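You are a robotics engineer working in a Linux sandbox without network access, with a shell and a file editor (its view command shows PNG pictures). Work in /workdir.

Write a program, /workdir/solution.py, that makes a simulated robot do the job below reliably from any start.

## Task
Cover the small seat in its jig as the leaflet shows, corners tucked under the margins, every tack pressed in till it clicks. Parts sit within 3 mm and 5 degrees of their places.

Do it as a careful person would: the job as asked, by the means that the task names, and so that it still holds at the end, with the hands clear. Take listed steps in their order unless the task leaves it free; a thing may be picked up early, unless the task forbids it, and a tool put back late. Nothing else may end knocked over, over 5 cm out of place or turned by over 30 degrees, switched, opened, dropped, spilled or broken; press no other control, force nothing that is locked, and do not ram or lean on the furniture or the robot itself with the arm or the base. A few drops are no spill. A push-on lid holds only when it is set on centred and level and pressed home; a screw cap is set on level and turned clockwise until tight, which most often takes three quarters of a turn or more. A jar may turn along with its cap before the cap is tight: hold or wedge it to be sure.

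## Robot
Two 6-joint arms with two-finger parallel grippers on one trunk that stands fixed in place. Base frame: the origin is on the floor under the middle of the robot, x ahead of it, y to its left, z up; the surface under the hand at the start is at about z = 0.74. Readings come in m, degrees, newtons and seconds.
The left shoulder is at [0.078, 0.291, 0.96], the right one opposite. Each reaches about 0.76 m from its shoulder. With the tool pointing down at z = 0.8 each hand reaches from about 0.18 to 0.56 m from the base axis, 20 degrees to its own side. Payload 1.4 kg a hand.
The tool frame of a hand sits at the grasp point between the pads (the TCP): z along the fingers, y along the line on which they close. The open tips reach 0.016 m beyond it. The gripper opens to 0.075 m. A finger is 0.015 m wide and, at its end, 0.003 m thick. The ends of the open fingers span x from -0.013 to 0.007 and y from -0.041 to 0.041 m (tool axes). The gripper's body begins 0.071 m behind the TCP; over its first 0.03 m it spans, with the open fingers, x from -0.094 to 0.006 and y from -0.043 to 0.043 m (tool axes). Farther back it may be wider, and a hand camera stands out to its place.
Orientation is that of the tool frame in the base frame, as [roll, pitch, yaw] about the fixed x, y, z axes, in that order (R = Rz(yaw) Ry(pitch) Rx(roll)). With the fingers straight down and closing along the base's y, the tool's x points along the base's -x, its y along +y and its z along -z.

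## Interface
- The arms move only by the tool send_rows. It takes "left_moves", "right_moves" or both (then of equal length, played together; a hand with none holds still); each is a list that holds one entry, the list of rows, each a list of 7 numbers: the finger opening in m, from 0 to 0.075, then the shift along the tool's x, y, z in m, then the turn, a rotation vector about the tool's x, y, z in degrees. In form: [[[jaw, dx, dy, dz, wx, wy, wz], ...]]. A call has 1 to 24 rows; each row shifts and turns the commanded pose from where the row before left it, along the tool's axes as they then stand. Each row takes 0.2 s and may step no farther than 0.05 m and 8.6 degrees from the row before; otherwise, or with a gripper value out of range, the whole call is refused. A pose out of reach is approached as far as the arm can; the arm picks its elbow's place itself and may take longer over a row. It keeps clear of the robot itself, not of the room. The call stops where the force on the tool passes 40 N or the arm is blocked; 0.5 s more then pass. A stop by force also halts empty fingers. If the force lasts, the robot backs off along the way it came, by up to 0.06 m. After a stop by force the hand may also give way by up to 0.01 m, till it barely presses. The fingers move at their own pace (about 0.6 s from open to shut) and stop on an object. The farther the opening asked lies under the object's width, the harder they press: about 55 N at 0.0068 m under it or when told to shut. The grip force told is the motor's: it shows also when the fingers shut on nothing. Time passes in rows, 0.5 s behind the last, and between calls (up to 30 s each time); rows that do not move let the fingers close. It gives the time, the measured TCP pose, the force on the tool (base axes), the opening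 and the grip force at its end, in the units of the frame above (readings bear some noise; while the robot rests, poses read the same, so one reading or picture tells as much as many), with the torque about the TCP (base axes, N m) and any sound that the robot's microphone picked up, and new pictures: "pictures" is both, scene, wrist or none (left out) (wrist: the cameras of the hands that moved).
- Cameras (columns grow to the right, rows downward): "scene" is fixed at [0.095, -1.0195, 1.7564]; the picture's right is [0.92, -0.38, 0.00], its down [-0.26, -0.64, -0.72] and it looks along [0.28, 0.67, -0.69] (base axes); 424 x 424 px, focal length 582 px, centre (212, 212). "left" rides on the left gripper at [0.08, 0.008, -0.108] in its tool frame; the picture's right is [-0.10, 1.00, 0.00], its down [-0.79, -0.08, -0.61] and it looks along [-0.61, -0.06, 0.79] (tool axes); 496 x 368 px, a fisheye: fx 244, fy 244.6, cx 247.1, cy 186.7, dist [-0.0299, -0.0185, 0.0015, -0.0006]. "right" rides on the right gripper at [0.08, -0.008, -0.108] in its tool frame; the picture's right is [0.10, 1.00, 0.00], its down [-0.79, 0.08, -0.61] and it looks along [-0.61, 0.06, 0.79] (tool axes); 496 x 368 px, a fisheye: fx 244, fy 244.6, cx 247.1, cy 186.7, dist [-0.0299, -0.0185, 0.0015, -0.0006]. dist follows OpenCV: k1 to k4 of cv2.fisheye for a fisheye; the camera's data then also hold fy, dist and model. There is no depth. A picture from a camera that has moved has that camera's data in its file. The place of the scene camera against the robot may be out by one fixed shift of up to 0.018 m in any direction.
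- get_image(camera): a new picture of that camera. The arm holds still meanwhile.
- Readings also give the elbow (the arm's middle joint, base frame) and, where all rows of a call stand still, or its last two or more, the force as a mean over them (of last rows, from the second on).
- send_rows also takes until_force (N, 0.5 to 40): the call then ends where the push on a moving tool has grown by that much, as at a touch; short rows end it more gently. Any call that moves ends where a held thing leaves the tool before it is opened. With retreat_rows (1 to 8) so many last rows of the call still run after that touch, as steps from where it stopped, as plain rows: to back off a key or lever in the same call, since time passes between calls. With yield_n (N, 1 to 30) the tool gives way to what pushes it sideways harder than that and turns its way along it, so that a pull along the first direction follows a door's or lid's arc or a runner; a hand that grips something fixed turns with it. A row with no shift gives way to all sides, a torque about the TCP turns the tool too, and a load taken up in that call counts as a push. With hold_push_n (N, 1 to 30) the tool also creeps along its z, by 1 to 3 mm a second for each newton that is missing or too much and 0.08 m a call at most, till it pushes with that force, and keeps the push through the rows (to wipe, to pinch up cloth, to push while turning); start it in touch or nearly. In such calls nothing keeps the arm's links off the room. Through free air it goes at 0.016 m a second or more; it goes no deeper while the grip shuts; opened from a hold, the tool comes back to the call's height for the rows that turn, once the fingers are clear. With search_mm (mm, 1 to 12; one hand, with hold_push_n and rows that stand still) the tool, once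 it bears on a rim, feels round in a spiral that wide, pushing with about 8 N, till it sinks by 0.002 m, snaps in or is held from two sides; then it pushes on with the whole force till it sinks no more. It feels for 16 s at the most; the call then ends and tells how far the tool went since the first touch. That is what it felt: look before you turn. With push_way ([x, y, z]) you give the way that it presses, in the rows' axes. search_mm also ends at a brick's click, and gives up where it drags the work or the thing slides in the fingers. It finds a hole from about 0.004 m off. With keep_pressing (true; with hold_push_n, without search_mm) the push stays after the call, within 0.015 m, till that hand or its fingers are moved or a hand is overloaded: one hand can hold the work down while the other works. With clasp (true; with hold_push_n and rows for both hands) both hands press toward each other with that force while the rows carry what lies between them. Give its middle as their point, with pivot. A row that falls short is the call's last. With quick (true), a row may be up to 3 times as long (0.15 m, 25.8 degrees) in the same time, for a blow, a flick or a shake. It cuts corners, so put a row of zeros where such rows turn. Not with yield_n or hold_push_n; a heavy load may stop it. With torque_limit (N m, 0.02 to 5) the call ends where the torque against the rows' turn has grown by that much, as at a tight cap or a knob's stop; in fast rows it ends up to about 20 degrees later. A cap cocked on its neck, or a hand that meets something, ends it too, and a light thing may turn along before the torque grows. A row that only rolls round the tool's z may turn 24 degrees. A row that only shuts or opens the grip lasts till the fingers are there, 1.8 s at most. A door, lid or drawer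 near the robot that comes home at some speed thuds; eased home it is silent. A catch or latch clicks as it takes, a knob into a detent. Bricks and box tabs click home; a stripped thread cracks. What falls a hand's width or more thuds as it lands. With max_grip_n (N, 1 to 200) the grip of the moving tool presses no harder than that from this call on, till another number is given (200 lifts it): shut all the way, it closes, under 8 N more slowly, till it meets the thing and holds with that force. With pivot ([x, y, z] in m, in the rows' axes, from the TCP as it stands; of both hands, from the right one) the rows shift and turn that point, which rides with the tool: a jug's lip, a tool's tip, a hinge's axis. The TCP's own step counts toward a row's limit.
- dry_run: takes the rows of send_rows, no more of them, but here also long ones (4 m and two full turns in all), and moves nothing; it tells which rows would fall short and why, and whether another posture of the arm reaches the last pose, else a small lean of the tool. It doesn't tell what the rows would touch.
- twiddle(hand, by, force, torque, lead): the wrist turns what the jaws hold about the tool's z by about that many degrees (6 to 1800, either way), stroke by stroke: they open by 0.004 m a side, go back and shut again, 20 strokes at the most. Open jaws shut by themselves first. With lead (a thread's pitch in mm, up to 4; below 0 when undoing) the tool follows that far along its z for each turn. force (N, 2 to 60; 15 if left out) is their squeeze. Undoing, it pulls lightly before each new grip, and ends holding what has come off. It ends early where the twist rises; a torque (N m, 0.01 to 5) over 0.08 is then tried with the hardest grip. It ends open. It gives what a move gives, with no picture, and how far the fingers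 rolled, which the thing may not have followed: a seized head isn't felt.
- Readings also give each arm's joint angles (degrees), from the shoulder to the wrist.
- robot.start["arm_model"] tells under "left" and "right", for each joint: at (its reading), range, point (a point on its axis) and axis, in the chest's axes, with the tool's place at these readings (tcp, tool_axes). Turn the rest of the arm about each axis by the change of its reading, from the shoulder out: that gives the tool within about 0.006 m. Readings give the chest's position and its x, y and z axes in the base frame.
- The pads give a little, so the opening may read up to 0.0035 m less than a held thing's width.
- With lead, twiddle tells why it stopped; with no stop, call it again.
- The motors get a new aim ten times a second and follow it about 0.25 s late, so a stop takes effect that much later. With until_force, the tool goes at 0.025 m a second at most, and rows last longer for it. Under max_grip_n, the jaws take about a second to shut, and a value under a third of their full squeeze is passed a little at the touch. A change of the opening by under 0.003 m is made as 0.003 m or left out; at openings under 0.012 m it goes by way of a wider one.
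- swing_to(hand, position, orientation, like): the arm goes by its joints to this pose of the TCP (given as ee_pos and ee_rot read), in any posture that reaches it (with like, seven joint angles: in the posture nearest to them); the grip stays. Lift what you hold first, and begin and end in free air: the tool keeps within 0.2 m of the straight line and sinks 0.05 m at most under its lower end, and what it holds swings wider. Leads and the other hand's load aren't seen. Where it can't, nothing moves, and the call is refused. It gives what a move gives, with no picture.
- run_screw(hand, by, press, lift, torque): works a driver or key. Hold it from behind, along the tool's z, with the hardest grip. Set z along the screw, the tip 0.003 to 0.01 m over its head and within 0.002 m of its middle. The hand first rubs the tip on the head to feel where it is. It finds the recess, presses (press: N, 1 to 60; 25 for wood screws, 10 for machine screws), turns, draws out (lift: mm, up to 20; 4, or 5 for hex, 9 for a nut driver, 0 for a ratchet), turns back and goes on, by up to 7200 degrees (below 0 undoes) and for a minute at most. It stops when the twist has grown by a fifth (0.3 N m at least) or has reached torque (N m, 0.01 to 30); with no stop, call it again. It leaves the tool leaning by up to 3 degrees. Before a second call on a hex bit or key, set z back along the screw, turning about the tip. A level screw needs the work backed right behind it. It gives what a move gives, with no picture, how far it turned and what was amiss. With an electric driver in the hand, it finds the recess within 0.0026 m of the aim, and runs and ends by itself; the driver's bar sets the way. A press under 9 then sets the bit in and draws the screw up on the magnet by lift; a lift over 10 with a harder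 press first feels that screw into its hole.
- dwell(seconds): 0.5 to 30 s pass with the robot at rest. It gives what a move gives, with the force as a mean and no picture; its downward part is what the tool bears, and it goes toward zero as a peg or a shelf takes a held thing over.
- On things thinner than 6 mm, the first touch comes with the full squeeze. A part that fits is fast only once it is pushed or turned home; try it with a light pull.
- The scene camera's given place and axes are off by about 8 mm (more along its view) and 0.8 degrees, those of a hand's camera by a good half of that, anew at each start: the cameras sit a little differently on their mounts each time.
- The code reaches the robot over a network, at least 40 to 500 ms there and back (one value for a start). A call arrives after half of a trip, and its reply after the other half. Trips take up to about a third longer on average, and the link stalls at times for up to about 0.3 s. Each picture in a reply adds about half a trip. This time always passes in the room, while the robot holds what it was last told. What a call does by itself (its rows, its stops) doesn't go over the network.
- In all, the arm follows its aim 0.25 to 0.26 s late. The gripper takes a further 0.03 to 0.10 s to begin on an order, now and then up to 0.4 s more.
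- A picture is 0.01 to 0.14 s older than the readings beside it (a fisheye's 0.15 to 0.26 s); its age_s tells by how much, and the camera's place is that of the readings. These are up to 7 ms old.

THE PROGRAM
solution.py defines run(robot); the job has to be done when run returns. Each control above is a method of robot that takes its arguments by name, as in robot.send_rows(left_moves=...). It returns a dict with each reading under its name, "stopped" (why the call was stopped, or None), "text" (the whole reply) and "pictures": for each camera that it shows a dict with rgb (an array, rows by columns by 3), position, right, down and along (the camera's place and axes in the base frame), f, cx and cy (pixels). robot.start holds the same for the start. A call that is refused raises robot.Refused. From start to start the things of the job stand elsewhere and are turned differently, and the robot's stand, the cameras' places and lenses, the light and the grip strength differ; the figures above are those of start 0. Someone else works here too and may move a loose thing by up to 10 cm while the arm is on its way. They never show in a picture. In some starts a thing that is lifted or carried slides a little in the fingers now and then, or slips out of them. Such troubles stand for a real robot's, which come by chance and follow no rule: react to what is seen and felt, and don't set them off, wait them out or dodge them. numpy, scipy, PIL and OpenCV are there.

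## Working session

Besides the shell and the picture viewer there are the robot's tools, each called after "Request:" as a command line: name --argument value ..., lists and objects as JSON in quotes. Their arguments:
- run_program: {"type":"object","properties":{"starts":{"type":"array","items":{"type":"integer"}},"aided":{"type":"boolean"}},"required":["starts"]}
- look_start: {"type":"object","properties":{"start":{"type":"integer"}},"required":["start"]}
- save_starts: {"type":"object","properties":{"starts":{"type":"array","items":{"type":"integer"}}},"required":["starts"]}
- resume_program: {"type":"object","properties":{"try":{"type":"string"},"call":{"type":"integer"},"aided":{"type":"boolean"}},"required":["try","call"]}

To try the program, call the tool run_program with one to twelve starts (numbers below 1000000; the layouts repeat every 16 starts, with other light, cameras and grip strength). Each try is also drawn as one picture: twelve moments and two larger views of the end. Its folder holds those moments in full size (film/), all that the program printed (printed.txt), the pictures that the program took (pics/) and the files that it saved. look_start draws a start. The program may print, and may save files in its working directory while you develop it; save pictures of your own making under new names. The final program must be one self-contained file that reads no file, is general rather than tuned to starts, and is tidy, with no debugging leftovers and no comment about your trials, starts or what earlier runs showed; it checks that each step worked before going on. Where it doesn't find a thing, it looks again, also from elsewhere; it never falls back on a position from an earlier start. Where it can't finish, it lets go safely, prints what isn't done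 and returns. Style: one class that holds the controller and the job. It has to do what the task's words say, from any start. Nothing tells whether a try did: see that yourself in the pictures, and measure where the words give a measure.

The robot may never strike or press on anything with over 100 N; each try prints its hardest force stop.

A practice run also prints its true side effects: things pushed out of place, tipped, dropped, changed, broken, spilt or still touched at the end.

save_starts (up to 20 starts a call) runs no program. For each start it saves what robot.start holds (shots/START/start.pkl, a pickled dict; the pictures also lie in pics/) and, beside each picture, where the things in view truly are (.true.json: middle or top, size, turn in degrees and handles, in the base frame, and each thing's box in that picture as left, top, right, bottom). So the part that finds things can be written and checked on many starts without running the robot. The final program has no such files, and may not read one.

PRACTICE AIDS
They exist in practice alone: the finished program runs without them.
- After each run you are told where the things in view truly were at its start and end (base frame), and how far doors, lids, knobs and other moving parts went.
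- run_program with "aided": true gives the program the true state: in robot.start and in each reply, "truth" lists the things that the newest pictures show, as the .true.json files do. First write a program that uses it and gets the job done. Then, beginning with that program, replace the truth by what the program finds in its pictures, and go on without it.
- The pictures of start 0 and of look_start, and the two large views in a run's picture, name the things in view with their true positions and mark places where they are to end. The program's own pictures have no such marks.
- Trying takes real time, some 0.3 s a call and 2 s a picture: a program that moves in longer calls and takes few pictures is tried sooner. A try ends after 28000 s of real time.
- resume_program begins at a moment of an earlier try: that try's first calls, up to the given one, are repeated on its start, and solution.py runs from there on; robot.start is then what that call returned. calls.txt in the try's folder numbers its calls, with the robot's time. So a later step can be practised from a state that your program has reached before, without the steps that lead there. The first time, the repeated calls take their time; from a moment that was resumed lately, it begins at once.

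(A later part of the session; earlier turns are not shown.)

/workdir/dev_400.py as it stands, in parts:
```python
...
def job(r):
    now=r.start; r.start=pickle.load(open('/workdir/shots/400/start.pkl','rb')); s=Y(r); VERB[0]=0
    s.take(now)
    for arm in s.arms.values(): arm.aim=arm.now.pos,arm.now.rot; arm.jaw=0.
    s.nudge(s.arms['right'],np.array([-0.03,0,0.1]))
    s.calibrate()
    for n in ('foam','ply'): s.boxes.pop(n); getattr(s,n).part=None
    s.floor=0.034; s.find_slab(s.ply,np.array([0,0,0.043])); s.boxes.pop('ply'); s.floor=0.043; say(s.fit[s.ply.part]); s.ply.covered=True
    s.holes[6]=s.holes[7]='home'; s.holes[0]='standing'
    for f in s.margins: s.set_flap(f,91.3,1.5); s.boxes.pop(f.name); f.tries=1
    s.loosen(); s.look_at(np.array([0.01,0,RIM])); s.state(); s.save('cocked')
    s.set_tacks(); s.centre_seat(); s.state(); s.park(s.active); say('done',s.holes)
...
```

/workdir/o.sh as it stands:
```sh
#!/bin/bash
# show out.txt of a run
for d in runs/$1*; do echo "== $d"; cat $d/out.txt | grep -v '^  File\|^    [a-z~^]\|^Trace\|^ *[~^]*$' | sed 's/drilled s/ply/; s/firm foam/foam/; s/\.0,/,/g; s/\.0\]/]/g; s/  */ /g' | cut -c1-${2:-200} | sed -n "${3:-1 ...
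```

```bash
cd /workdir && cp final_v7.py solution.py; ./o.sh 073_start400 240 1,70; tail -12 runs/073_start400/out.txt | cut -c1-200
```

```text
== runs/073_start400
 !6 thud, thud, thud None ['stops so far: 1, the hardest at 40 N']
[ 0.0034 -0.0012 0.0394 -0.0003 0.0349 -0.004 ]
 flaps {'front margin': 90.2, 'back margin': 91, 'left margin': 91.2}
 tacks [([33, 101, 46], 0), ([32, -101, 46], 0)]
CHECKPOINT cocked 51
#51 r press 0 right 22 0 t 900 p [ 0 9 134] w 0.0746
#53 r standing 0 -1.29 t 907 p [ 74 -64 97] w 0.0
a tack doesn't stand in its eyelet; going on
a tack isn't where it was; going on
#75 l inspect 1.25 -78 | mid [-137 144 8] 90 err [ 0. -1.2 -0. ] 91 | t 956 p [-120 128 57] w 0.0598
#75 l shift head -78 0 4.0 left t 956 p [-120 128 57] w 0.0598
#77 l again head 1.03 [-0.3 -0.8 0. ] | mid [-137 143 8] 90 err [-0.4 -2. -0. ] 91 | t 962 p [-141 155 41] w 0.0285
#88 l inspect 1.29 55 | mid [-159 97 8] 90 err [ 0.5 1.2 -0. ] 91 | t 990 p [-159 62 56] w 0.0598
#90 l again head 1.03 [0.1 0.4 0. ] | mid [-159 98 8] 90 err [ 0.6 1.6 -0. ] 91 | t 997 p [-167 85 44] w 0.0285
#108 l tried 11.2 | mid [79 60 47] 4 err [ 1.2 0.2 -0.2] 6 | t 1046 p [70 66 62] w 0.0148
#110 l press 2 left 38 0 t 1048 p [70 66 84] w 0.0257
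 !115 snap None ['stops so far: 1, the hardest at 40 N']
#115 l jab 0.009000000000000001 t 1060 p [ 72 65 105] w 0.0
#119 l inspect 1.15 -2 | mid [-109 316 8] 90 err [ 1.2 0.4 -0. ] 91 | t 1068 p [-92 304 57] w 0.0597
#119 l shift head -2 15 3.9 left t 1068 p [-92 304 57] w 0.0597
#122 l again head 1.23 [ 0.3 -0.1 0. ] | mid [-109 316 8] 90 err [ 1.4 0.3 -0. ] 91 | t 1077 p [-120 318 44] w 0.0277
#133 l inspect 1.14 34 | mid [-86 183 8] 90 err [ 1.7 0.5 -0. ] 91 | t 1101 p [-64 171 56] w 0.0598
#136 l again head 1.15 [-0.5 0.1 0. ] | mid [-87 184 8] 90 err [ 1.2 0.6 -0. ] 91 | t 1114 p [-98 177 44] w 0.0285
#149 l tried 8.8 | mid [-26 99 49] 3 err [ 0.7 -0.6 -0.7] 4 | t 1152 p [-35 105 64] w 0.0148
#151 l press 8 left 15 0 t 1154 p [-36 107 83] w 0.0257
#153 l standing 8 0.89 t 1161 p [-30 104 99] w 0.0
 !157 snap None ['stops so far: 1, the hardest at 40 N']
#157 l jab 0.009000000000000001 t 1171 p [-33 104 98] w 0.0
#159 l standing 8 0.7 t 1173 p [-31 103 99] w 0.0
#161 l inspect 1.37 -131 | mid [-98 344 8] 90 err [-0.9 -0.6 -0. ] 91 | t 1178 p [-68 341 56] w 0.0602
#161 l shift head 49 0 4.0 left t 1178 p [-68 341 56] w 0.0602
#164 l again head 1.62 [0. 0. 0.] | mid [-98 344 8] 90 err [-0.8 -0.7 -0. ] 91 | t 1187 p [-95 349 46] w 0.0282
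#178 l inspect 1.22 34 | mid [-84 182 8] 90 err [ 1.2 0.5 -0. ] 91 | t 1224 p [-64 172 56] w 0.0599
#181 l again head 1.11 [-0.6 0. 0. ] | mid [-85 183 8] 90 err [ 0.4 0.6 -0. ] 91 | t 1238 p [-96 177 42] w 0.0269
#197 l tried 8.9 | mid [80 -1 49] 4 err [ 0.6 0.3 -2. ] 5 | t 1283 p [70 3 64] w 0.0148
#199 r press 1 right 28 0 t 1286 p [-234 -447 251] w 0.0598
#203 r standing 1 0.94 t 1302 p [74 -1 99] w 0.0
 !206 snap stopped in row 2 (right hand): the force on the tool passed its limit at 40 N (the readings are from ['stops so far: 2, the hardest at 40 N']
#206 r jab 0.009000000000000001 t 1308 p [70 -3 74] w 0.0
#210 r standing 1 0.8 t 1312 p [ 76 -2 102] w 0.0
#212 r inspect 1.31 157 | mid [-186 -207 8] 90 err [-0.8 0.8 -0. ] 91 | t 1318 p [-151 -202 60] w 0.0597
#212 r shift head 337 30 3.6 right t 1318 p [-151 -202 60] w 0.0597
#214 r again head 1.31 [0. 0. 0.] | mid [-186 -207 8] 90 err [-0.8 0.8 -0. ] 91 | t 1324 p [-185 -209 43] w 0.0278
#226 r inspect 1.21 -59 | mid [-158 -94 8] 90 err [-0.4 -0.2 -0. ] 91 | t 1353 p [-164 -62 58] w 0.0598
#228 r again head 1.08 [ 1. -0.6 0. ] | mid [-158 -95 8] 90 err [ 0.4 -1. -0. ] 91 | t 1359 p [-165 -83 44] w 0.0268
#240 r tried 10.8 | mid [ -27 -101 47] 4 err [0.8 1.1 0.1] 5 | t 1391 p [ -37 -104 62] w 0.0148
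#242 r press 9 right 5 0 t 1393 p [ -39 -103 85] w 0.0257
#244 r standing 9 1.1 t 1401 p [ -27 -102 101] w 0.0
 !246 snap None ['stops so far: 2, the hardest at 40 N']
#246 r jab 0.009000000000000001 t 1405 p [ -34 -104 89] w 0.0
#248 r standing 9 1.0 t 1407 p [ -29 -103 97] w 0.0
#250 r inspect 1.29 -1 | mid [-174 -395 8] 90 err [ 1.8 0.4 -0. ] 91 | t 1413 p [-154 -406 60] w 0.0598
#250 r shift head -1 15 3.9 right t 1413 p [-154 -406 60] w 0.0598
#252 r again head 1.34 [1. 0.2 0. ] | mid [-173 -395 8] 90 err [ 2.8 0.5 -0. ] 91 | t 1419 p [-186 -395 43] w 0.0278
#263 r inspect 1.2 -61 | mid [-160 -93 8] 90 err [-0.1 -0.1 -0. ] 91 | t 1446 p [-163 -62 57] w 0.0598
#265 r again head 1.04 [ 0.6 -1.4 0. ] | mid [-160 -95 8] 90 err [ 0.2 -1.6 -0. ] 91 | t 1452 p [-166 -82 43] w 0.0268
#279 r tried 10.3 | mid [-73 -59 48] 4 err [ 1. 0.9 -0.3] 5 | t 1490 p [-83 -63 62] w 0.0148
#281 r press 3 right 5 0 t 1492 p [-84 -64 85] w 0.0257
#283 r standing 3 1.13 t 1499 p [-72 -60 100] w 0.0
 !286 snap None ['stops so far: 2, the hardest at 40 N']
#286 r jab 0.009000000000000001 t 1506 p [-82 -63 86] w 0.0
#288 r standing 3 1.04 t 1508 p [-75 -60 94] w 0.0
a tack isn't where it was; going on
#295 l inspect 1.31 53 | mid [-180 372 8] 90 err [ 0.7 1.3 -0. ] 91 | t 1523 p [-159 358 54] w 0.0598
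#299 l again head 1.14 [-0.3 -0.4 0. ] | mid [-181 372 8] 90 err [ 0.2 1.1 -0. ] 91 | t 1537 p [-190 361 44] w 0.0285
#315 l tried 0.9 | mid [-70 57 57] 3 err [-0.3 -1. 0.2] 4 | t 1581 p [-78 64 72] w 0.015
#319 l tried 1.2 | mid [-69 55 57] 3 err [ 0.3 0. -0. ] 4 | t 1594 p [-76 62 71] w 0.015
#325 l tried 9.2 | mid [-75 60 49] 4 err [-0.2 -0.5 -0.3] 4 | t 1612 p [-83 66 63] w 0.015
#327 l press 5 left 15 0 t 1614 p [-84 66 85] w 0.0259
#329 l standing 5 0.66 t 1621 p [-76 60 95] w 0.0
a tack isn't where it was; going on
Traceback (most recent call last):
  File "/workdir/devx.py", line 80, in main
    try: f(rec)
         ~^^^^^
  File "solution.py", line 22, in job
    s.set_tacks(); s.centre_seat(); s.state(); s.park(s.active); say('done',s.holes)
    ~~~~~~~~~~~^^
  File "/workdir/core.py", line 2008, in set_tacks
    raise Trouble(f'only {self.holes.count("home")} of the {len(self.holes)} tacks have clicked')
core.Trouble: only 9 of the 10 tacks have clicked
```

```bash
cd /workdir && cat > solution.py <<'E'
import numpy as np
def run(robot):
    r=robot.start
    print(r['time_s'],r['right_ee_pos'],r['right_ee_rot'],r['right_width'],r['right_contact_force'])
    for cam in ('right','scene','left'):
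        for t in robot.get_image(camera=cam).get('truth',[]):
            if 'back linen margin' in t['name'] or 'tack' in t['name'] and t['centre'][0]>0.56: print(cam,t['name'],t['centre'],t.get('now'),t.get('tilt'))
E
```

```text
(no output)
```

Request:
resume_program --try "070_start400" --call 308 --aided true

```text
start 400: the program ran to its end; ended at 809 s after 3 calls; force stops 0; side effects: sp tack is still touched; picture: runs/074_start400/film.png
truly, at the start (base frame, m): firm foam slab middle [0.535, 0.225, 0.775], turned -90.0 degrees; drilled seat ply middle [0.535, -0.385, 0.765], turned -90.0 degrees; press tack middle [0.369, 0.065, 0.76], turned 102.0 degrees; press tack middle [0.4, 0.233, 0.76], turned 176.0 degrees; press tack middle [0.331, 0.334, 0.76], turned -90.0 degrees; press tack middle [0.453, 0.385, 0.748], turned 67.0 degrees; press tack middle [0.41, 0.267, 0.76], turned 49.0 degrees; press tack middle [0.34, -0.099, 0.76], turned -162.0 degrees; press tack middle [0.287, -0.024, 0.751], turned 170.0 degrees; press tack middle [0.334, -0.478, 0.76], turned 177.0 degrees; press tack middle [0.323, -0.291, 0.76], turned -22.0 degrees; press tack middle [0.315, -0.232, 0.76], turned -87.0 degrees; front linen margin middle [0.403, -0.08, 0.812], turned to -35.1 degrees (shut -60.0, open 93.0); front left linen corner middle [0.418, 0.037, 0.811], turned to -35.1 degrees (shut -60.0, open 93.0); front right linen corner middle [0.418, -0.197, 0.811], turned to -35.1 degrees (shut -60.0, open 93.0); left linen margin middle [0.51, 0.051, 0.812], turned to -35.1 degrees (shut -60.0, open 93.0)
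truly, at the end (base frame, m): firm foam slab middle [0.512, -0.08, 0.771], turned -90.0 degrees; drilled seat ply middle [0.512, -0.08, 0.79], turned -90.0 degrees; press tack middle [0.373, 0.065, 0.76], turned 15.0 degrees; press tack middle [0.4, 0.236, 0.76], turned 90.0 degrees; press tack middle [0.335, 0.334, 0.76], turned -3.0 degrees; press tack middle [0.453, 0.385, 0.748], turned 67.0 degrees; press tack middle [0.413, 0.265, 0.76], turned -37.0 degrees; press tack middle [0.542, 0.021, 0.798], turned 125.0 degrees; press tack middle [0.542, -0.181, 0.798], turned -100.0 degrees; press tack middle [0.334, -0.475, 0.76], turned 90.0 degrees; press tack middle [0.325, -0.288, 0.76], turned 65.0 degrees; press tack middle [0.589, -0.14, 0.803], turned 171.0 degrees; back right linen corner middle [0.584, -0.177, 0.796], turned to 90.7 degrees (shut -60.0, open 93.0); back linen margin middle [0.591, -0.08, 0.798], turned to 91.2 degrees (shut -60.0, open 93.0); right linen margin middle [0.512, -0.184, 0.798], turned to 91.1 degrees (shut -60.0, open 93.0); sewn linen cover middle [0.512, -0.08, 0.774], turned -90.0 degrees
truly, parts that move: front linen margin turns from -60 (shut) to 93 (open) degrees: -35.1 at the start, -35.1 to -35.1 on the way, -35.1 at the end; front left linen corner turns from -60 (shut) to 93 (open) degrees: -35.1 at the start, -35.1 to -35.1 on the way, -35.1 at the end; front right linen corner turns from -60 (shut) to 93 (open) degrees: -35.1 at the start, -35.1 to -35.1 on the way, -35.1 at the end; left linen margin turns from -60 (shut) to 93 (open) degrees: -35.1 at the start, -35.1 to -35.1 on the way, -35.1 at the end; back right linen corner turns from -60 (shut) to 93 (open) degrees: 90.7 at the start, 90.7 to 90.7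 on the way, 90.7 at the end; back linen margin turns from -60 (shut) to 93 (open) degrees: 91 at the start, 91 to 91.2 on the way, 91.2 at the end; right linen margin turns from -60 (shut) to 93 (open) degrees: 91.2 at the start, 91.1 to 91.2 on the way, 91.1 at the end
808.3 [0.5802, -0.1397, 0.8189] [170.7, 54.0, -173.4] 0.0148 [-2.5, -1.1, 1.0]
right press tack [0.589, -0.14, 0.803] None 4
right back linen margin [0.591, -0.08, 0.798] 91.2 None
scene press tack [0.589, -0.14, 0.803] None 4
scene back linen margin [0.591, -0.08, 0.798] 91.2 None
left press tack [0.589, -0.14, 0.803] None 4
left back linen margin [0.591, -0.08, 0.798] 91.2 None
```

Request:
resume_program --try "070_start400" --call 310 --aided true

```text
start 400: the program ran to its end; ended at 812 s after 3 calls; force stops 0; side effects: none; picture: runs/075_start400/film.png
truly, at the start (base frame, m): firm foam slab middle [0.535, 0.225, 0.775], turned -90.0 degrees; drilled seat ply middle [0.535, -0.385, 0.765], turned -90.0 degrees; press tack middle [0.369, 0.065, 0.76], turned 102.0 degrees; press tack middle [0.4, 0.233, 0.76], turned 176.0 degrees; press tack middle [0.331, 0.334, 0.76], turned -90.0 degrees; press tack middle [0.453, 0.385, 0.748], turned 67.0 degrees; press tack middle [0.41, 0.267, 0.76], turned 49.0 degrees; press tack middle [0.34, -0.099, 0.76], turned -162.0 degrees; press tack middle [0.287, -0.024, 0.751], turned 170.0 degrees; press tack middle [0.334, -0.478, 0.76], turned 177.0 degrees; press tack middle [0.323, -0.291, 0.76], turned -22.0 degrees; press tack middle [0.315, -0.232, 0.76], turned -87.0 degrees; front linen margin middle [0.403, -0.08, 0.812], turned to -35.1 degrees (shut -60.0, open 93.0); front left linen corner middle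 [0.418, 0.037, 0.811], turned to -35.1 degrees (shut -60.0, open 93.0); front right linen corner middle [0.418, -0.197, 0.811], turned to -35.1 degrees (shut -60.0, open 93.0); left linen margin middle [0.51, 0.051, 0.812], turned to -35.1 degrees (shut -60.0, open 93.0)
truly, at the end (base frame, m): firm foam slab middle [0.512, -0.08, 0.771], turned -90.0 degrees; drilled seat ply middle [0.513, -0.08, 0.79], turned -90.0 degrees; press tack middle [0.373, 0.065, 0.76], turned 15.0 degrees; press tack middle [0.4, 0.236, 0.76], turned 90.0 degrees; press tack middle [0.335, 0.334, 0.76], turned -3.0 degrees; press tack middle [0.453, 0.385, 0.748], turned 67.0 degrees; press tack middle [0.413, 0.265, 0.76], turned -37.0 degrees; press tack middle [0.543, 0.021, 0.798], turned 125.0 degrees; press tack middle [0.542, -0.181, 0.798], turned -100.0 degrees; press tack middle [0.334, -0.475, 0.76], turned 90.0 degrees; press tack middle [0.325, -0.288, 0.76], turned 65.0 degrees; press tack middle [0.592, -0.139, 0.803], turned 163.0 degrees; back right linen corner middle [0.584, -0.177, 0.796], turned to 90.5 degrees (shut -60.0, open 93.0); back linen margin middle [0.592, -0.08, 0.804], turned to 69.8 degrees (shut -60.0, open 93.0); right linen margin middle [0.511, -0.184, 0.798], turned to 90.1 degrees (shut -60.0, open 93.0); sewn linen cover middle [0.512, -0.08, 0.774], turned -90.0 degrees
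truly, parts that move: front linen margin turns from -60 (shut) to 93 (open) degrees: -35.1 at the start, -35.1 to -35.1 on the way, -35.1 at the end; front left linen corner turns from -60 (shut) to 93 (open) degrees: -35.1 at the start, -35.1 to -35.1 on the way, -35.1 at the end; front right linen corner turns from -60 (shut) to 93 (open) degrees: -35.1 at the start, -35.1 to -35.1 on the way, -35.1 at the end; left linen margin turns from -60 (shut) to 93 (open) degrees: -35.1 at the start, -35.1 to -35.1 on the way, -35.1 at the end; back right linen corner turns from -60 (shut) to 93 (open) degrees: 90.7 at the start, 90.5 to 90.7 on the way, 90.5 at the end; back linen margin turns from -60 (shut) to 93 (open) degrees: 91.2 at the start, 69.8 to 91.2 on the way, 69.8 at the end; right linen margin turns from -60 (shut) to 93 (open) degrees: 91.1 at the start, 90.1 to 91.1 on the way, 90.1 at the end
810.8 [0.5786, -0.1409, 0.8379] [170.7, 53.6, -173.4] 0.0257 [-0.2, -0.4, -0.2]
right press tack [0.592, -0.139, 0.803] None 20
right back linen margin [0.592, -0.08, 0.804] 69.8 None
scene press tack [0.592, -0.139, 0.803] None 20
scene back linen margin [0.592, -0.08, 0.804] 69.8 None
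left press tack [0.592, -0.139, 0.803] None 20
left back linen margin [0.592, -0.08, 0.804] 69.8 None
```

```bash
cd /workdir && sed -i 's/say(s.fit\[s.ply.part\]); s.ply.covered=True/say(s.fit[s.ply.part]); s.ply.covered=True; s.ply.part=s.new_part(np.r_[0.002,0,0.043,0,0,0],[0.001,0.001,0.0002,0.001,0.001,0.01])/; s/for f in s.margins: s.set_flap(f,91.3,1.5); s.boxes.pop(f.name); f.tries=1/for f in s.margins: s.set_flap(f,91.3,1.5); s.boxes.pop(f.name); f.tries=1; s.fit[f.part.start]+=0.002; s.prior[f.part.start]+=0.002/' dev_400.py && cp dev_400.py solution.py
```

```text
(no output)
```

Request:
resume_program --try "070_start400" --call 312 --aided true

```text
start 400: the program ran to its end; ended at 8363 s after 2734 calls; force stops 8, the hardest at 40 N; side effects: none; picture: runs/076_start400/film.png
truly, at the start (base frame, m): firm foam slab middle [0.535, 0.225, 0.775], turned -90.0 degrees; drilled seat ply middle [0.535, -0.385, 0.765], turned -90.0 degrees; press tack middle [0.369, 0.065, 0.76], turned 102.0 degrees; press tack middle [0.4, 0.233, 0.76], turned 176.0 degrees; press tack middle [0.331, 0.334, 0.76], turned -90.0 degrees; press tack middle [0.453, 0.385, 0.748], turned 67.0 degrees; press tack middle [0.41, 0.267, 0.76], turned 49.0 degrees; press tack middle [0.34, -0.099, 0.76], turned -162.0 degrees; press tack middle [0.287, -0.024, 0.751], turned 170.0 degrees; press tack middle [0.334, -0.478, 0.76], turned 177.0 degrees; press tack middle [0.323, -0.291, 0.76], turned -22.0 degrees; press tack middle [0.315, -0.232, 0.76], turned -87.0 degrees; front linen margin middle [0.403, -0.08, 0.812], turned to -35.1 degrees (shut -60.0, open 93.0); front left linen corner middle [0.418, 0.037, 0.811], turned to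 -35.1 degrees (shut -60.0, open 93.0); front right linen corner middle [0.418, -0.197, 0.811], turned to -35.1 degrees (shut -60.0, open 93.0); left linen margin middle [0.51, 0.051, 0.812], turned to -35.1 degrees (shut -60.0, open 93.0)
truly, at the end (base frame, m): firm foam slab middle [0.508, -0.077, 0.771], turned -90.0 degrees; drilled seat ply middle [0.508, -0.079, 0.79], turned -90.0 degrees; press tack middle [0.478, 0.022, 0.798], turned 154.0 degrees; press tack middle [0.432, -0.019, 0.798], turned 163.0 degrees; press tack middle [0.353, -0.046, 0.76], turned -57.0 degrees; press tack middle [0.353, 0.013, 0.76], turned -156.0 degrees; press tack middle [0.432, -0.079, 0.798], turned 161.0 degrees; press tack middle [0.538, 0.022, 0.798], turned 125.0 degrees; press tack middle [0.538, -0.18, 0.798], turned -100.0 degrees; press tack middle [0.432, -0.139, 0.798], turned -130.0 degrees; press tack middle [0.478, -0.18, 0.798], turned -85.0 degrees; press tack middle [0.59, -0.138, 0.805], turned 164.0 degrees; back linen margin middle [0.59, -0.079, 0.806], turned to 63.1 degrees (shut -60.0, open 93.0); front linen margin middle [0.43, -0.079, 0.798], turned to 91.1 degrees (shut -60.0, open 93.0); sewn linen cover middle [0.509, -0.079, 0.774], turned -90.0 degrees; right linen margin middle [0.509, -0.183, 0.798], turned to 91.2 degrees (shut -60.0, open 93.0)
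truly, parts that move: front linen margin turns from -60 (shut) to 93 (open) degrees: -35.1 at the start, -35.1 to 91.3 on the way, 91.1 at the end; front left linen corner turns from -60 (shut) to 93 (open) degrees: -35.1 at the start, -35.1 to 90.8 on the way, 90.7 at the end; front right linen corner turns from -60 (shut) to 93 (open) degrees: -35.1 at the start, -35.1 to 91.1 on the way, 90.7 at the end; left linen margin turns from -60 (shut) to 93 (open) degrees: -35.1 at the start, -35.1 to 92.6 on the way, 91.2 at the end; back right linen corner turns from -60 (shut) to 93 (open) degrees: 90.7 at the start, 89.8 to 92 on the way, 90.7 at the end; back linen margin turns from -60 (shut) to 93 (open) degrees: 91.2 at the start, 42.2 to 91.2 on the way, 63.1 at the end; right linen margin turns from -60 (shut) to 93 (open) degrees: 91.1 at the start, 89.8 to 92.6 on the way, 91.2 at the end; yellow air stapler magazine slide slides from 0 (shut) to 110 (open) mm: 0 at the start, 0 to 0 on the way, 0 at the end
EXC
```

```bash
cd /workdir && cp final_v7.py solution.py; ./o.sh 076_start400 220 1,75; grep -A1 flaps runs/076_start400/out.txt | cut -c1-250 | sed 's/\.0,/,/g' | head -40
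```

```text
== runs/076_start400
[ 0.0035 -0.0006 0.039 -0.0002 0.0349 -0.0019]
 flaps {'back margin': 69.8, 'front margin': 90.1, 'left margin': 90.6}
 tacks [([33, 101, 46], 0), ([32, -101, 46], 0), ([82, -59, 51], 20)]
CHECKPOINT cocked 51
#51 r press 0 right 22 0 t 932 p [ 4 6 132] w 0.075
#53 r standing 0 0.73 t 940 p [ 76 -64 97] w 0.0
 !56 None stopped in row 2 (right hand): the force on the tool passed its limit at 40 N (the readings are from ['stops so far: 2, the hardest at 40 N']
#56 r jab 0.009000000000000001 t 946 p [ 74 -64 72] w 0.0
#60 r standing 0 0.71 t 950 p [ 75 -63 100] w 0.0
#62 r jab 0.012 t 955 p [ 71 -64 97] w 0.0
#64 r standing 0 0.73 t 957 p [ 75 -62 98] w 0.0
#67 r jab 0.015 t 964 p [ 76 -61 111] w 0.0
#69 r standing 0 0.75 t 966 p [ 75 -62 99] w 0.0
 !72 None stopped in row 2 (right hand): the force on the tool passed its limit at 40 N (the readings are from ['stops so far: 3, the hardest at 40 N']
#72 r jab 0.019 t 972 p [ 69 -64 71] w 0.0
#76 r standing 0 0.7 t 977 p [ 75 -62 100] w 0.0
 !79 None stopped in row 2 (right hand): the force on the tool passed its limit at 40 N (the readings are from ['stops so far: 4, the hardest at 40 N']
#79 r jab 0.024 t 983 p [ 72 -64 73] w 0.0
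a tack doesn't click; going on
 flaps {'front margin': 90.5, 'back margin': 68.7, 'right margin': 91.1}
 tacks [([33, 101, 46], 0), ([33, -101, 46], 0), ([82, -59, 51], 21)]
#86 r fold back margin right [ 0.141 -0.081 0.076] [ 0.52 0.21 -0.83] [-0.77 -0.31 -0.56] t 991 p [ 1 -9 139] w 0.075
 flaps {'front margin': 90.6, 'back margin': 69.2, 'right margin': 91.2}
 tacks [([33, 101, 46], 0), ([32, -101, 46], 0), ([82, -59, 51], 21)]
#93 r press 0 right 22 0 t 1011 p [ -2 -6 138] w 0.075
#95 r standing 0 0.6 t 1019 p [ 75 -64 98] w 0.0
#99 r jab 0.009000000000000001 t 1028 p [ 74 -64 103] w 0.0
#101 r standing 0 0.6 t 1030 p [ 75 -64 96] w 0.0
#104 r jab 0.012 t 1037 p [ 71 -65 101] w 0.0
#106 r standing 0 0.54 t 1039 p [ 74 -65 97] w 0.0
#109 r jab 0.015 t 1046 p [ 76 -63 107] w 0.0
#111 r standing 0 0.57 t 1048 p [ 76 -64 97] w 0.0
#115 r jab 0.019 t 1058 p [ 72 -64 115] w 0.0
#117 r standing 0 0.62 t 1060 p [ 76 -64 98] w 0.0
 !122 None stopped in row 2 (right hand): the force on the tool passed its limit at 40 N (the readings are from ['stops so far: 5, the hardest at 40 N']
#122 r jab 0.024 t 1071 p [ 73 -65 85] w 0.0
a tack doesn't click; going on
 flaps {'back margin': 69.6, 'front margin': 90.6, 'right margin': 91.2}
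 tacks [([32, 101, 46], 0), ([33, -101, 46], 0), ([82, -59, 51], 20)]
#129 r fold back margin right [ 0.141 -0.081 0.076] [ 0.52 0.21 -0.83] [-0.77 -0.31 -0.56] t 1080 p [ 1 -8 145] w 0.075
 flaps {'front margin': 90.6, 'back margin': 69.2, 'right margin': 91.2}
 tacks [([33, 101, 46], 0), ([33, -101, 46], 0), ([82, -59, 51], 21)]
#136 r press 0 right 22 0 t 1100 p [ 0 -5 145] w 0.075
#138 r standing 0 0.54 t 1107 p [ 77 -62 105] w 0.0
 !141 None stopped in row 2 (right hand): the force on the tool passed its limit at 40 N (the readings are from ['stops so far: 6, the hardest at 40 N']
#141 r jab 0.009000000000000001 t 1113 p [ 73 -64 75] w 0.0
#145 r standing 0 0.5 t 1118 p [ 77 -64 101] w 0.0
#148 r jab 0.012 t 1125 p [ 74 -63 100] w 0.0
#150 r standing 0 0.47 t 1127 p [ 76 -63 96] w 0.0
 !152 None stopped in row 2 (right hand): the force on the tool passed its limit at 40 N (the readings are from ['stops so far: 7, the hardest at 40 N']
#152 r jab 0.015 t 1131 p [ 76 -64 76] w 0.0
#156 r standing 0 0.52 t 1135 p [ 77 -63 101] w 0.0
 !161 None stopped in row 2 (right hand): the force on the tool passed its limit at 40 N (the readings are from ['stops so far: 8, the hardest at 40 N']
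#161 r jab 0.019 t 1146 p [ 70 -66 73] w 0.0
#165 r standing 0 0.52 t 1151 p [ 76 -64 100] w 0.0
 !171 None stopped in row 2 (right hand): the force on the tool passed its limit at 40 N (the readings are from ['stops so far: 9, the hardest at 40 N']
#171 r jab 0.024 t 1165 p [ 72 -63 77] w 0.0
a tack doesn't click; going on
 flaps {'front margin': 90.5, 'back margin': 68.9, 'right margin': 91.2}
 tacks [([33, 101, 46], 0), ([33, -101, 46], 0), ([82, -59, 51], 21)]
#178 r fold back margin right [ 0.141 -0.081 0.076] [ 0.52 0.21 -0.83] [-0.77 -0.31 -0.56] t 1173 p [ -2 -9 139] w 0.0747
 flaps {'front margin': 90.5, 'back margin': 68.9, 'right margin': 91.2}
 tacks [([33, 101, 46], 0), ([32, -101, 46], 0), ([82, -59, 51], 21)]
#203 l inspect 1.28 -77 | mid [-137 144 8] 90 err [-0.3 -0.7 -0. ] 91 | t 1240 p [-122 127 56] w 0.0598
#203 l shift head -77 0 4.0 left t 1240 p [-122 127 56] w 0.0598
#206 l again head 1.03 [ 0.3 -0.9 0. ] | mid [-137 143 8] 90 err [-0.1 -1.6 -0. ] 91 | t 1248 p [-138 151 47] w 0.0278
#220 l inspect 1.23 55 | mid [-154 92 8] 90 err [ 0.8 0.6 -0. ] 91 | t 1284 p [-162 61 58] w 0.0601
#223 l again head 1.03 [-0.1 0.6 0. ] | mid [-154 92 8] 90 err [ 0.6 1.4 -0. ] 91 | t 1293 p [-163 78 44] w 0.027
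#237 l tried 4.6 | mid [80 58 54] 3 err [-0.2 0.3 -3.4] 4 | t 1330 p [71 64 69] w 0.0147
#242 l tried -1.9 | mid [85 56 60] 3 err [-0.4 0.1 -2.9] 3 | t 1345 p [75 62 75] w 0.0148
#249 l tried 2.1 | mid [78 59 56] 4 err [-1. -0.7 -3. ] 4 | t 1364 p [69 65 71] w 0.0148
#255 l tried -2.0 | mid [84 60 60] 3 err [-0.1 1. -2.9] 4 | t 1382 p [75 66 76] w 0.0148
#263 l tried 4.6 | mid [80 57 54] 3 err [-0.5 -1.2 -3.5] 4 | t 1404 p [70 63 69] w 0.0147
#268 l tried -0.6 | mid [87 55 59] 3 err [-1.1 -1. -3.2] 5 | t 1419 p [78 61 74] w 0.0148
#274 l tried 2.4 | mid [75 62 56] 4 err [-1.3 -0.1 -3.5] 5 | t 1436 p [66 68 71] w 0.0148
   flaps {'back margin': 69.8, 'front margin': 90.1, 'left margin': 90.6}
   tacks [([33, 101, 46.0], 0), ([32, -101, 46.0], 0), ([82, -59, 51.0], 20)]
--
   flaps {'front margin': 90.5, 'back margin': 68.7, 'right margin': 91.1}
   tacks [([33, 101, 46.0], 0), ([33, -101, 46.0], 0), ([82, -59, 51.0], 21)]
--
   flaps {'front margin': 90.6, 'back margin': 69.2, 'right margin': 91.2}
   tacks [([33, 101, 46.0], 0), ([32, -101, 46.0], 0), ([82, -59, 51.0], 21)]
--
   flaps {'back margin': 69.6, 'front margin': 90.6, 'right margin': 91.2}
   tacks [([32, 101, 46.0], 0), ([33, -101, 46.0], 0), ([82, -59, 51.0], 20)]
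--
   flaps {'front margin': 90.6, 'back margin': 69.2, 'right margin': 91.2}
   tacks [([33, 101, 46.0], 0), ([33, -101, 46.0], 0), ([82, -59, 51.0], 21)]
--
   flaps {'front margin': 90.5, 'back margin': 68.9, 'right margin': 91.2}
   tacks [([33, 101, 46.0], 0), ([33, -101, 46.0], 0), ([82, -59, 51.0], 21)]
--
   flaps {'front margin': 90.5, 'back margin': 68.9, 'right margin': 91.2}
   tacks [([33, 101, 46.0], 0), ([32, -101, 46.0], 0), ([82, -59, 51.0], 21)]
--
   flaps {'front margin': 91.2, 'left margin': 91.2, 'front left corner': 90.7, 'back margin': 52.4}
   tacks [([28, 102, 46.0], 0), ([30, -100, 46.0], 0), ([83, -58, 55.0], 37)]
--
   flaps {'front margin': 91.2, 'back margin': 63.2, 'right margin': 91.2}
   tacks [([28, 102, 46.0], 0), ([30, -100, 46.0], 0), ([82, -58, 52.0], 27)]
--
   flaps {'back margin': 60.5, 'front margin': 91.2, 'right margin': 91.2}
   tacks [([29, 100, 46.0], 0), ([29, -102, 46.0], 0), ([-31, -102, 46.0], 0), ([80, -61, 53.0], 29)]
--
   flaps {'back margin': 66, 'front margin': 91.2, 'right margin': 91.2}
   tacks [([29, 100, 46.0], 0), ([29, -102, 46.0], 0), ([-31, -102, 46.0], 0), ([80, -61, 52.0], 24)]
--
   flaps {'front margin': 91.2, 'left margin': 91.2, 'front left corner': 90.7}
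   tacks [([-31, 101, 46.0], 0), ([-77, 60, 46.0], 0), ([-76, 0, 46.0], 0), ([29, 101, 46.0], 0), ([30, -101, 46.0], 0), ([-76, -60, 46.0], 0), ([-30, -101, 46.0], 0), ([84, -59, 56.0], 42)]
--
   flaps {'back margin': 64, 'front margin': 91.1, 'right margin': 91.1}
   tacks [([-31, 101, 46.0], 0), ([-77, 60, 46.0], 0), ([-76, 0, 46.0], 0), ([29, 101, 46.0], 0), ([30, -101, 46.0], 0), ([-76, -60, 46.0], 0), ([-30, -101, 46.0], 0), ([82, -59, 52.0], 26)]
--
   flaps {'front margin': 91.2, 'left margin': 91.2, 'front left corner': 90.7, 'back margin': 68.8}
```

```bash
cd /workdir && ls -t | head -30 && wc -l core.py solution.py && cat build.py && cat dev_400.py && cat o.sh
```

```text
solution.py
runs
dev_400.py
__pycache__
core.py
t116.py
t115.py
q400.pkl
z.txt
full_logs.txt
t113.py
t114.py
devx.py
t112.py
t111.py
t110.py
dev_full.py
shots
final_v7.py
old_core17.py
t109.py
t107.py
t108.py
carries.pkl
t106.py
t105.py
dev_hang.py
t104.py
q305.pkl
t103.py
  2072 core.py
  2025 solution.py
  4097 total
"core.py -> solution.py without the notes"
import re,ast,sys
s=open('/workdir/core.py').read()
s=s.replace("    def note(self, *what):\n        pass\n\n","")
s=''.join(l for l in s.splitlines(True) if not l.lstrip().startswith('self.note('))
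head='''"""Cover a small seat: foam and ply into the linen, corners in, margins over them, ten tacks pressed till they click.

The arms' readings are too coarse for this job. So the hand cameras keep measuring the arms' errors against the holes
of the jig and the parts, and every move is planned in the jig's frame with these errors taken out.
"""
'''
s=head+s+'''

def run(robot):
    SeatCoverer(robot).run()
'''
ast.parse(s); assert '.note(' not in s
open(sys.argv[1] if len(sys.argv)>1 else '/workdir/solution.py','w').write(s); print(len(s.splitlines()),'lines')
import sys; sys.path.insert(0,'/workdir')
from devx import *
class Y(X):
    def set_flap(s,flap,angle,doubt):
        X.set_flap(s,flap,angle,doubt)
        if angle<0: flap.part=None; s.boxes.pop(flap.name)
    def flatten_margin(s):
        s.look_at(np.array([0.03,0,RIM])); s.state(); X.flatten_margin(s); s.look_at(np.array([0.03,0,RIM])); s.state()
    def state(s):
        s.flaps(); say('   tacks',[(np.round(s.loc(t['centre'])*1000).tolist(),t['tilt']) for t in s.tru('tack') if t['centre'][2]>0.78])
def job(r):
    now=r.start; r.start=pickle.load(open('/workdir/shots/400/start.pkl','rb')); s=Y(r); VERB[0]=0
    s.take(now)
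    for arm in s.arms.values(): arm.aim=arm.now.pos,arm.now.rot; arm.jaw=0.
    s.nudge(s.arms['right'],np.array([-0.03,0,0.1]))
    s.calibrate()
    for n in ('foam','ply'): s.boxes.pop(n); getattr(s,n).part=None
    s.floor=0.034; s.find_slab(s.ply,np.array([0,0,0.043])); s.boxes.pop('ply'); s.floor=0.043; say(s.fit[s.ply.part]); s.ply.covered=True; s.ply.part=s.new_part(np.r_[0.002,0,0.043,0,0,0],[0.001,0.001,0.0002,0.001,0.001,0.01])
    s.holes[6]=s.holes[7]='home'; s.holes[0]='standing'
    for f in s.margins: s.set_flap(f,91.3,1.5); s.boxes.pop(f.name); f.tries=1; s.fit[f.part.start]+=0.002; s.prior[f.part.start]+=0.002
    s.loosen(); s.look_at(np.array([0.01,0,RIM])); s.state(); s.save('cocked')
    s.set_tacks(); s.centre_seat(); s.state(); s.park(s.active); say('done',s.holes)
def run(robot): main(robot,job)
#!/bin/bash
# show out.txt of a run
for d in runs/$1*; do echo "== $d"; cat $d/out.txt | grep -v '^  File\|^    [a-z~^]\|^Trace\|^ *[~^]*$' | sed 's/drilled s/ply/; s/firm foam/foam/; s/\.0,/,/g; s/\.0\]/]/g; s/  */ /g' | cut -c1-${2:-200} | sed -n "${3:-1,400}p"; done
```

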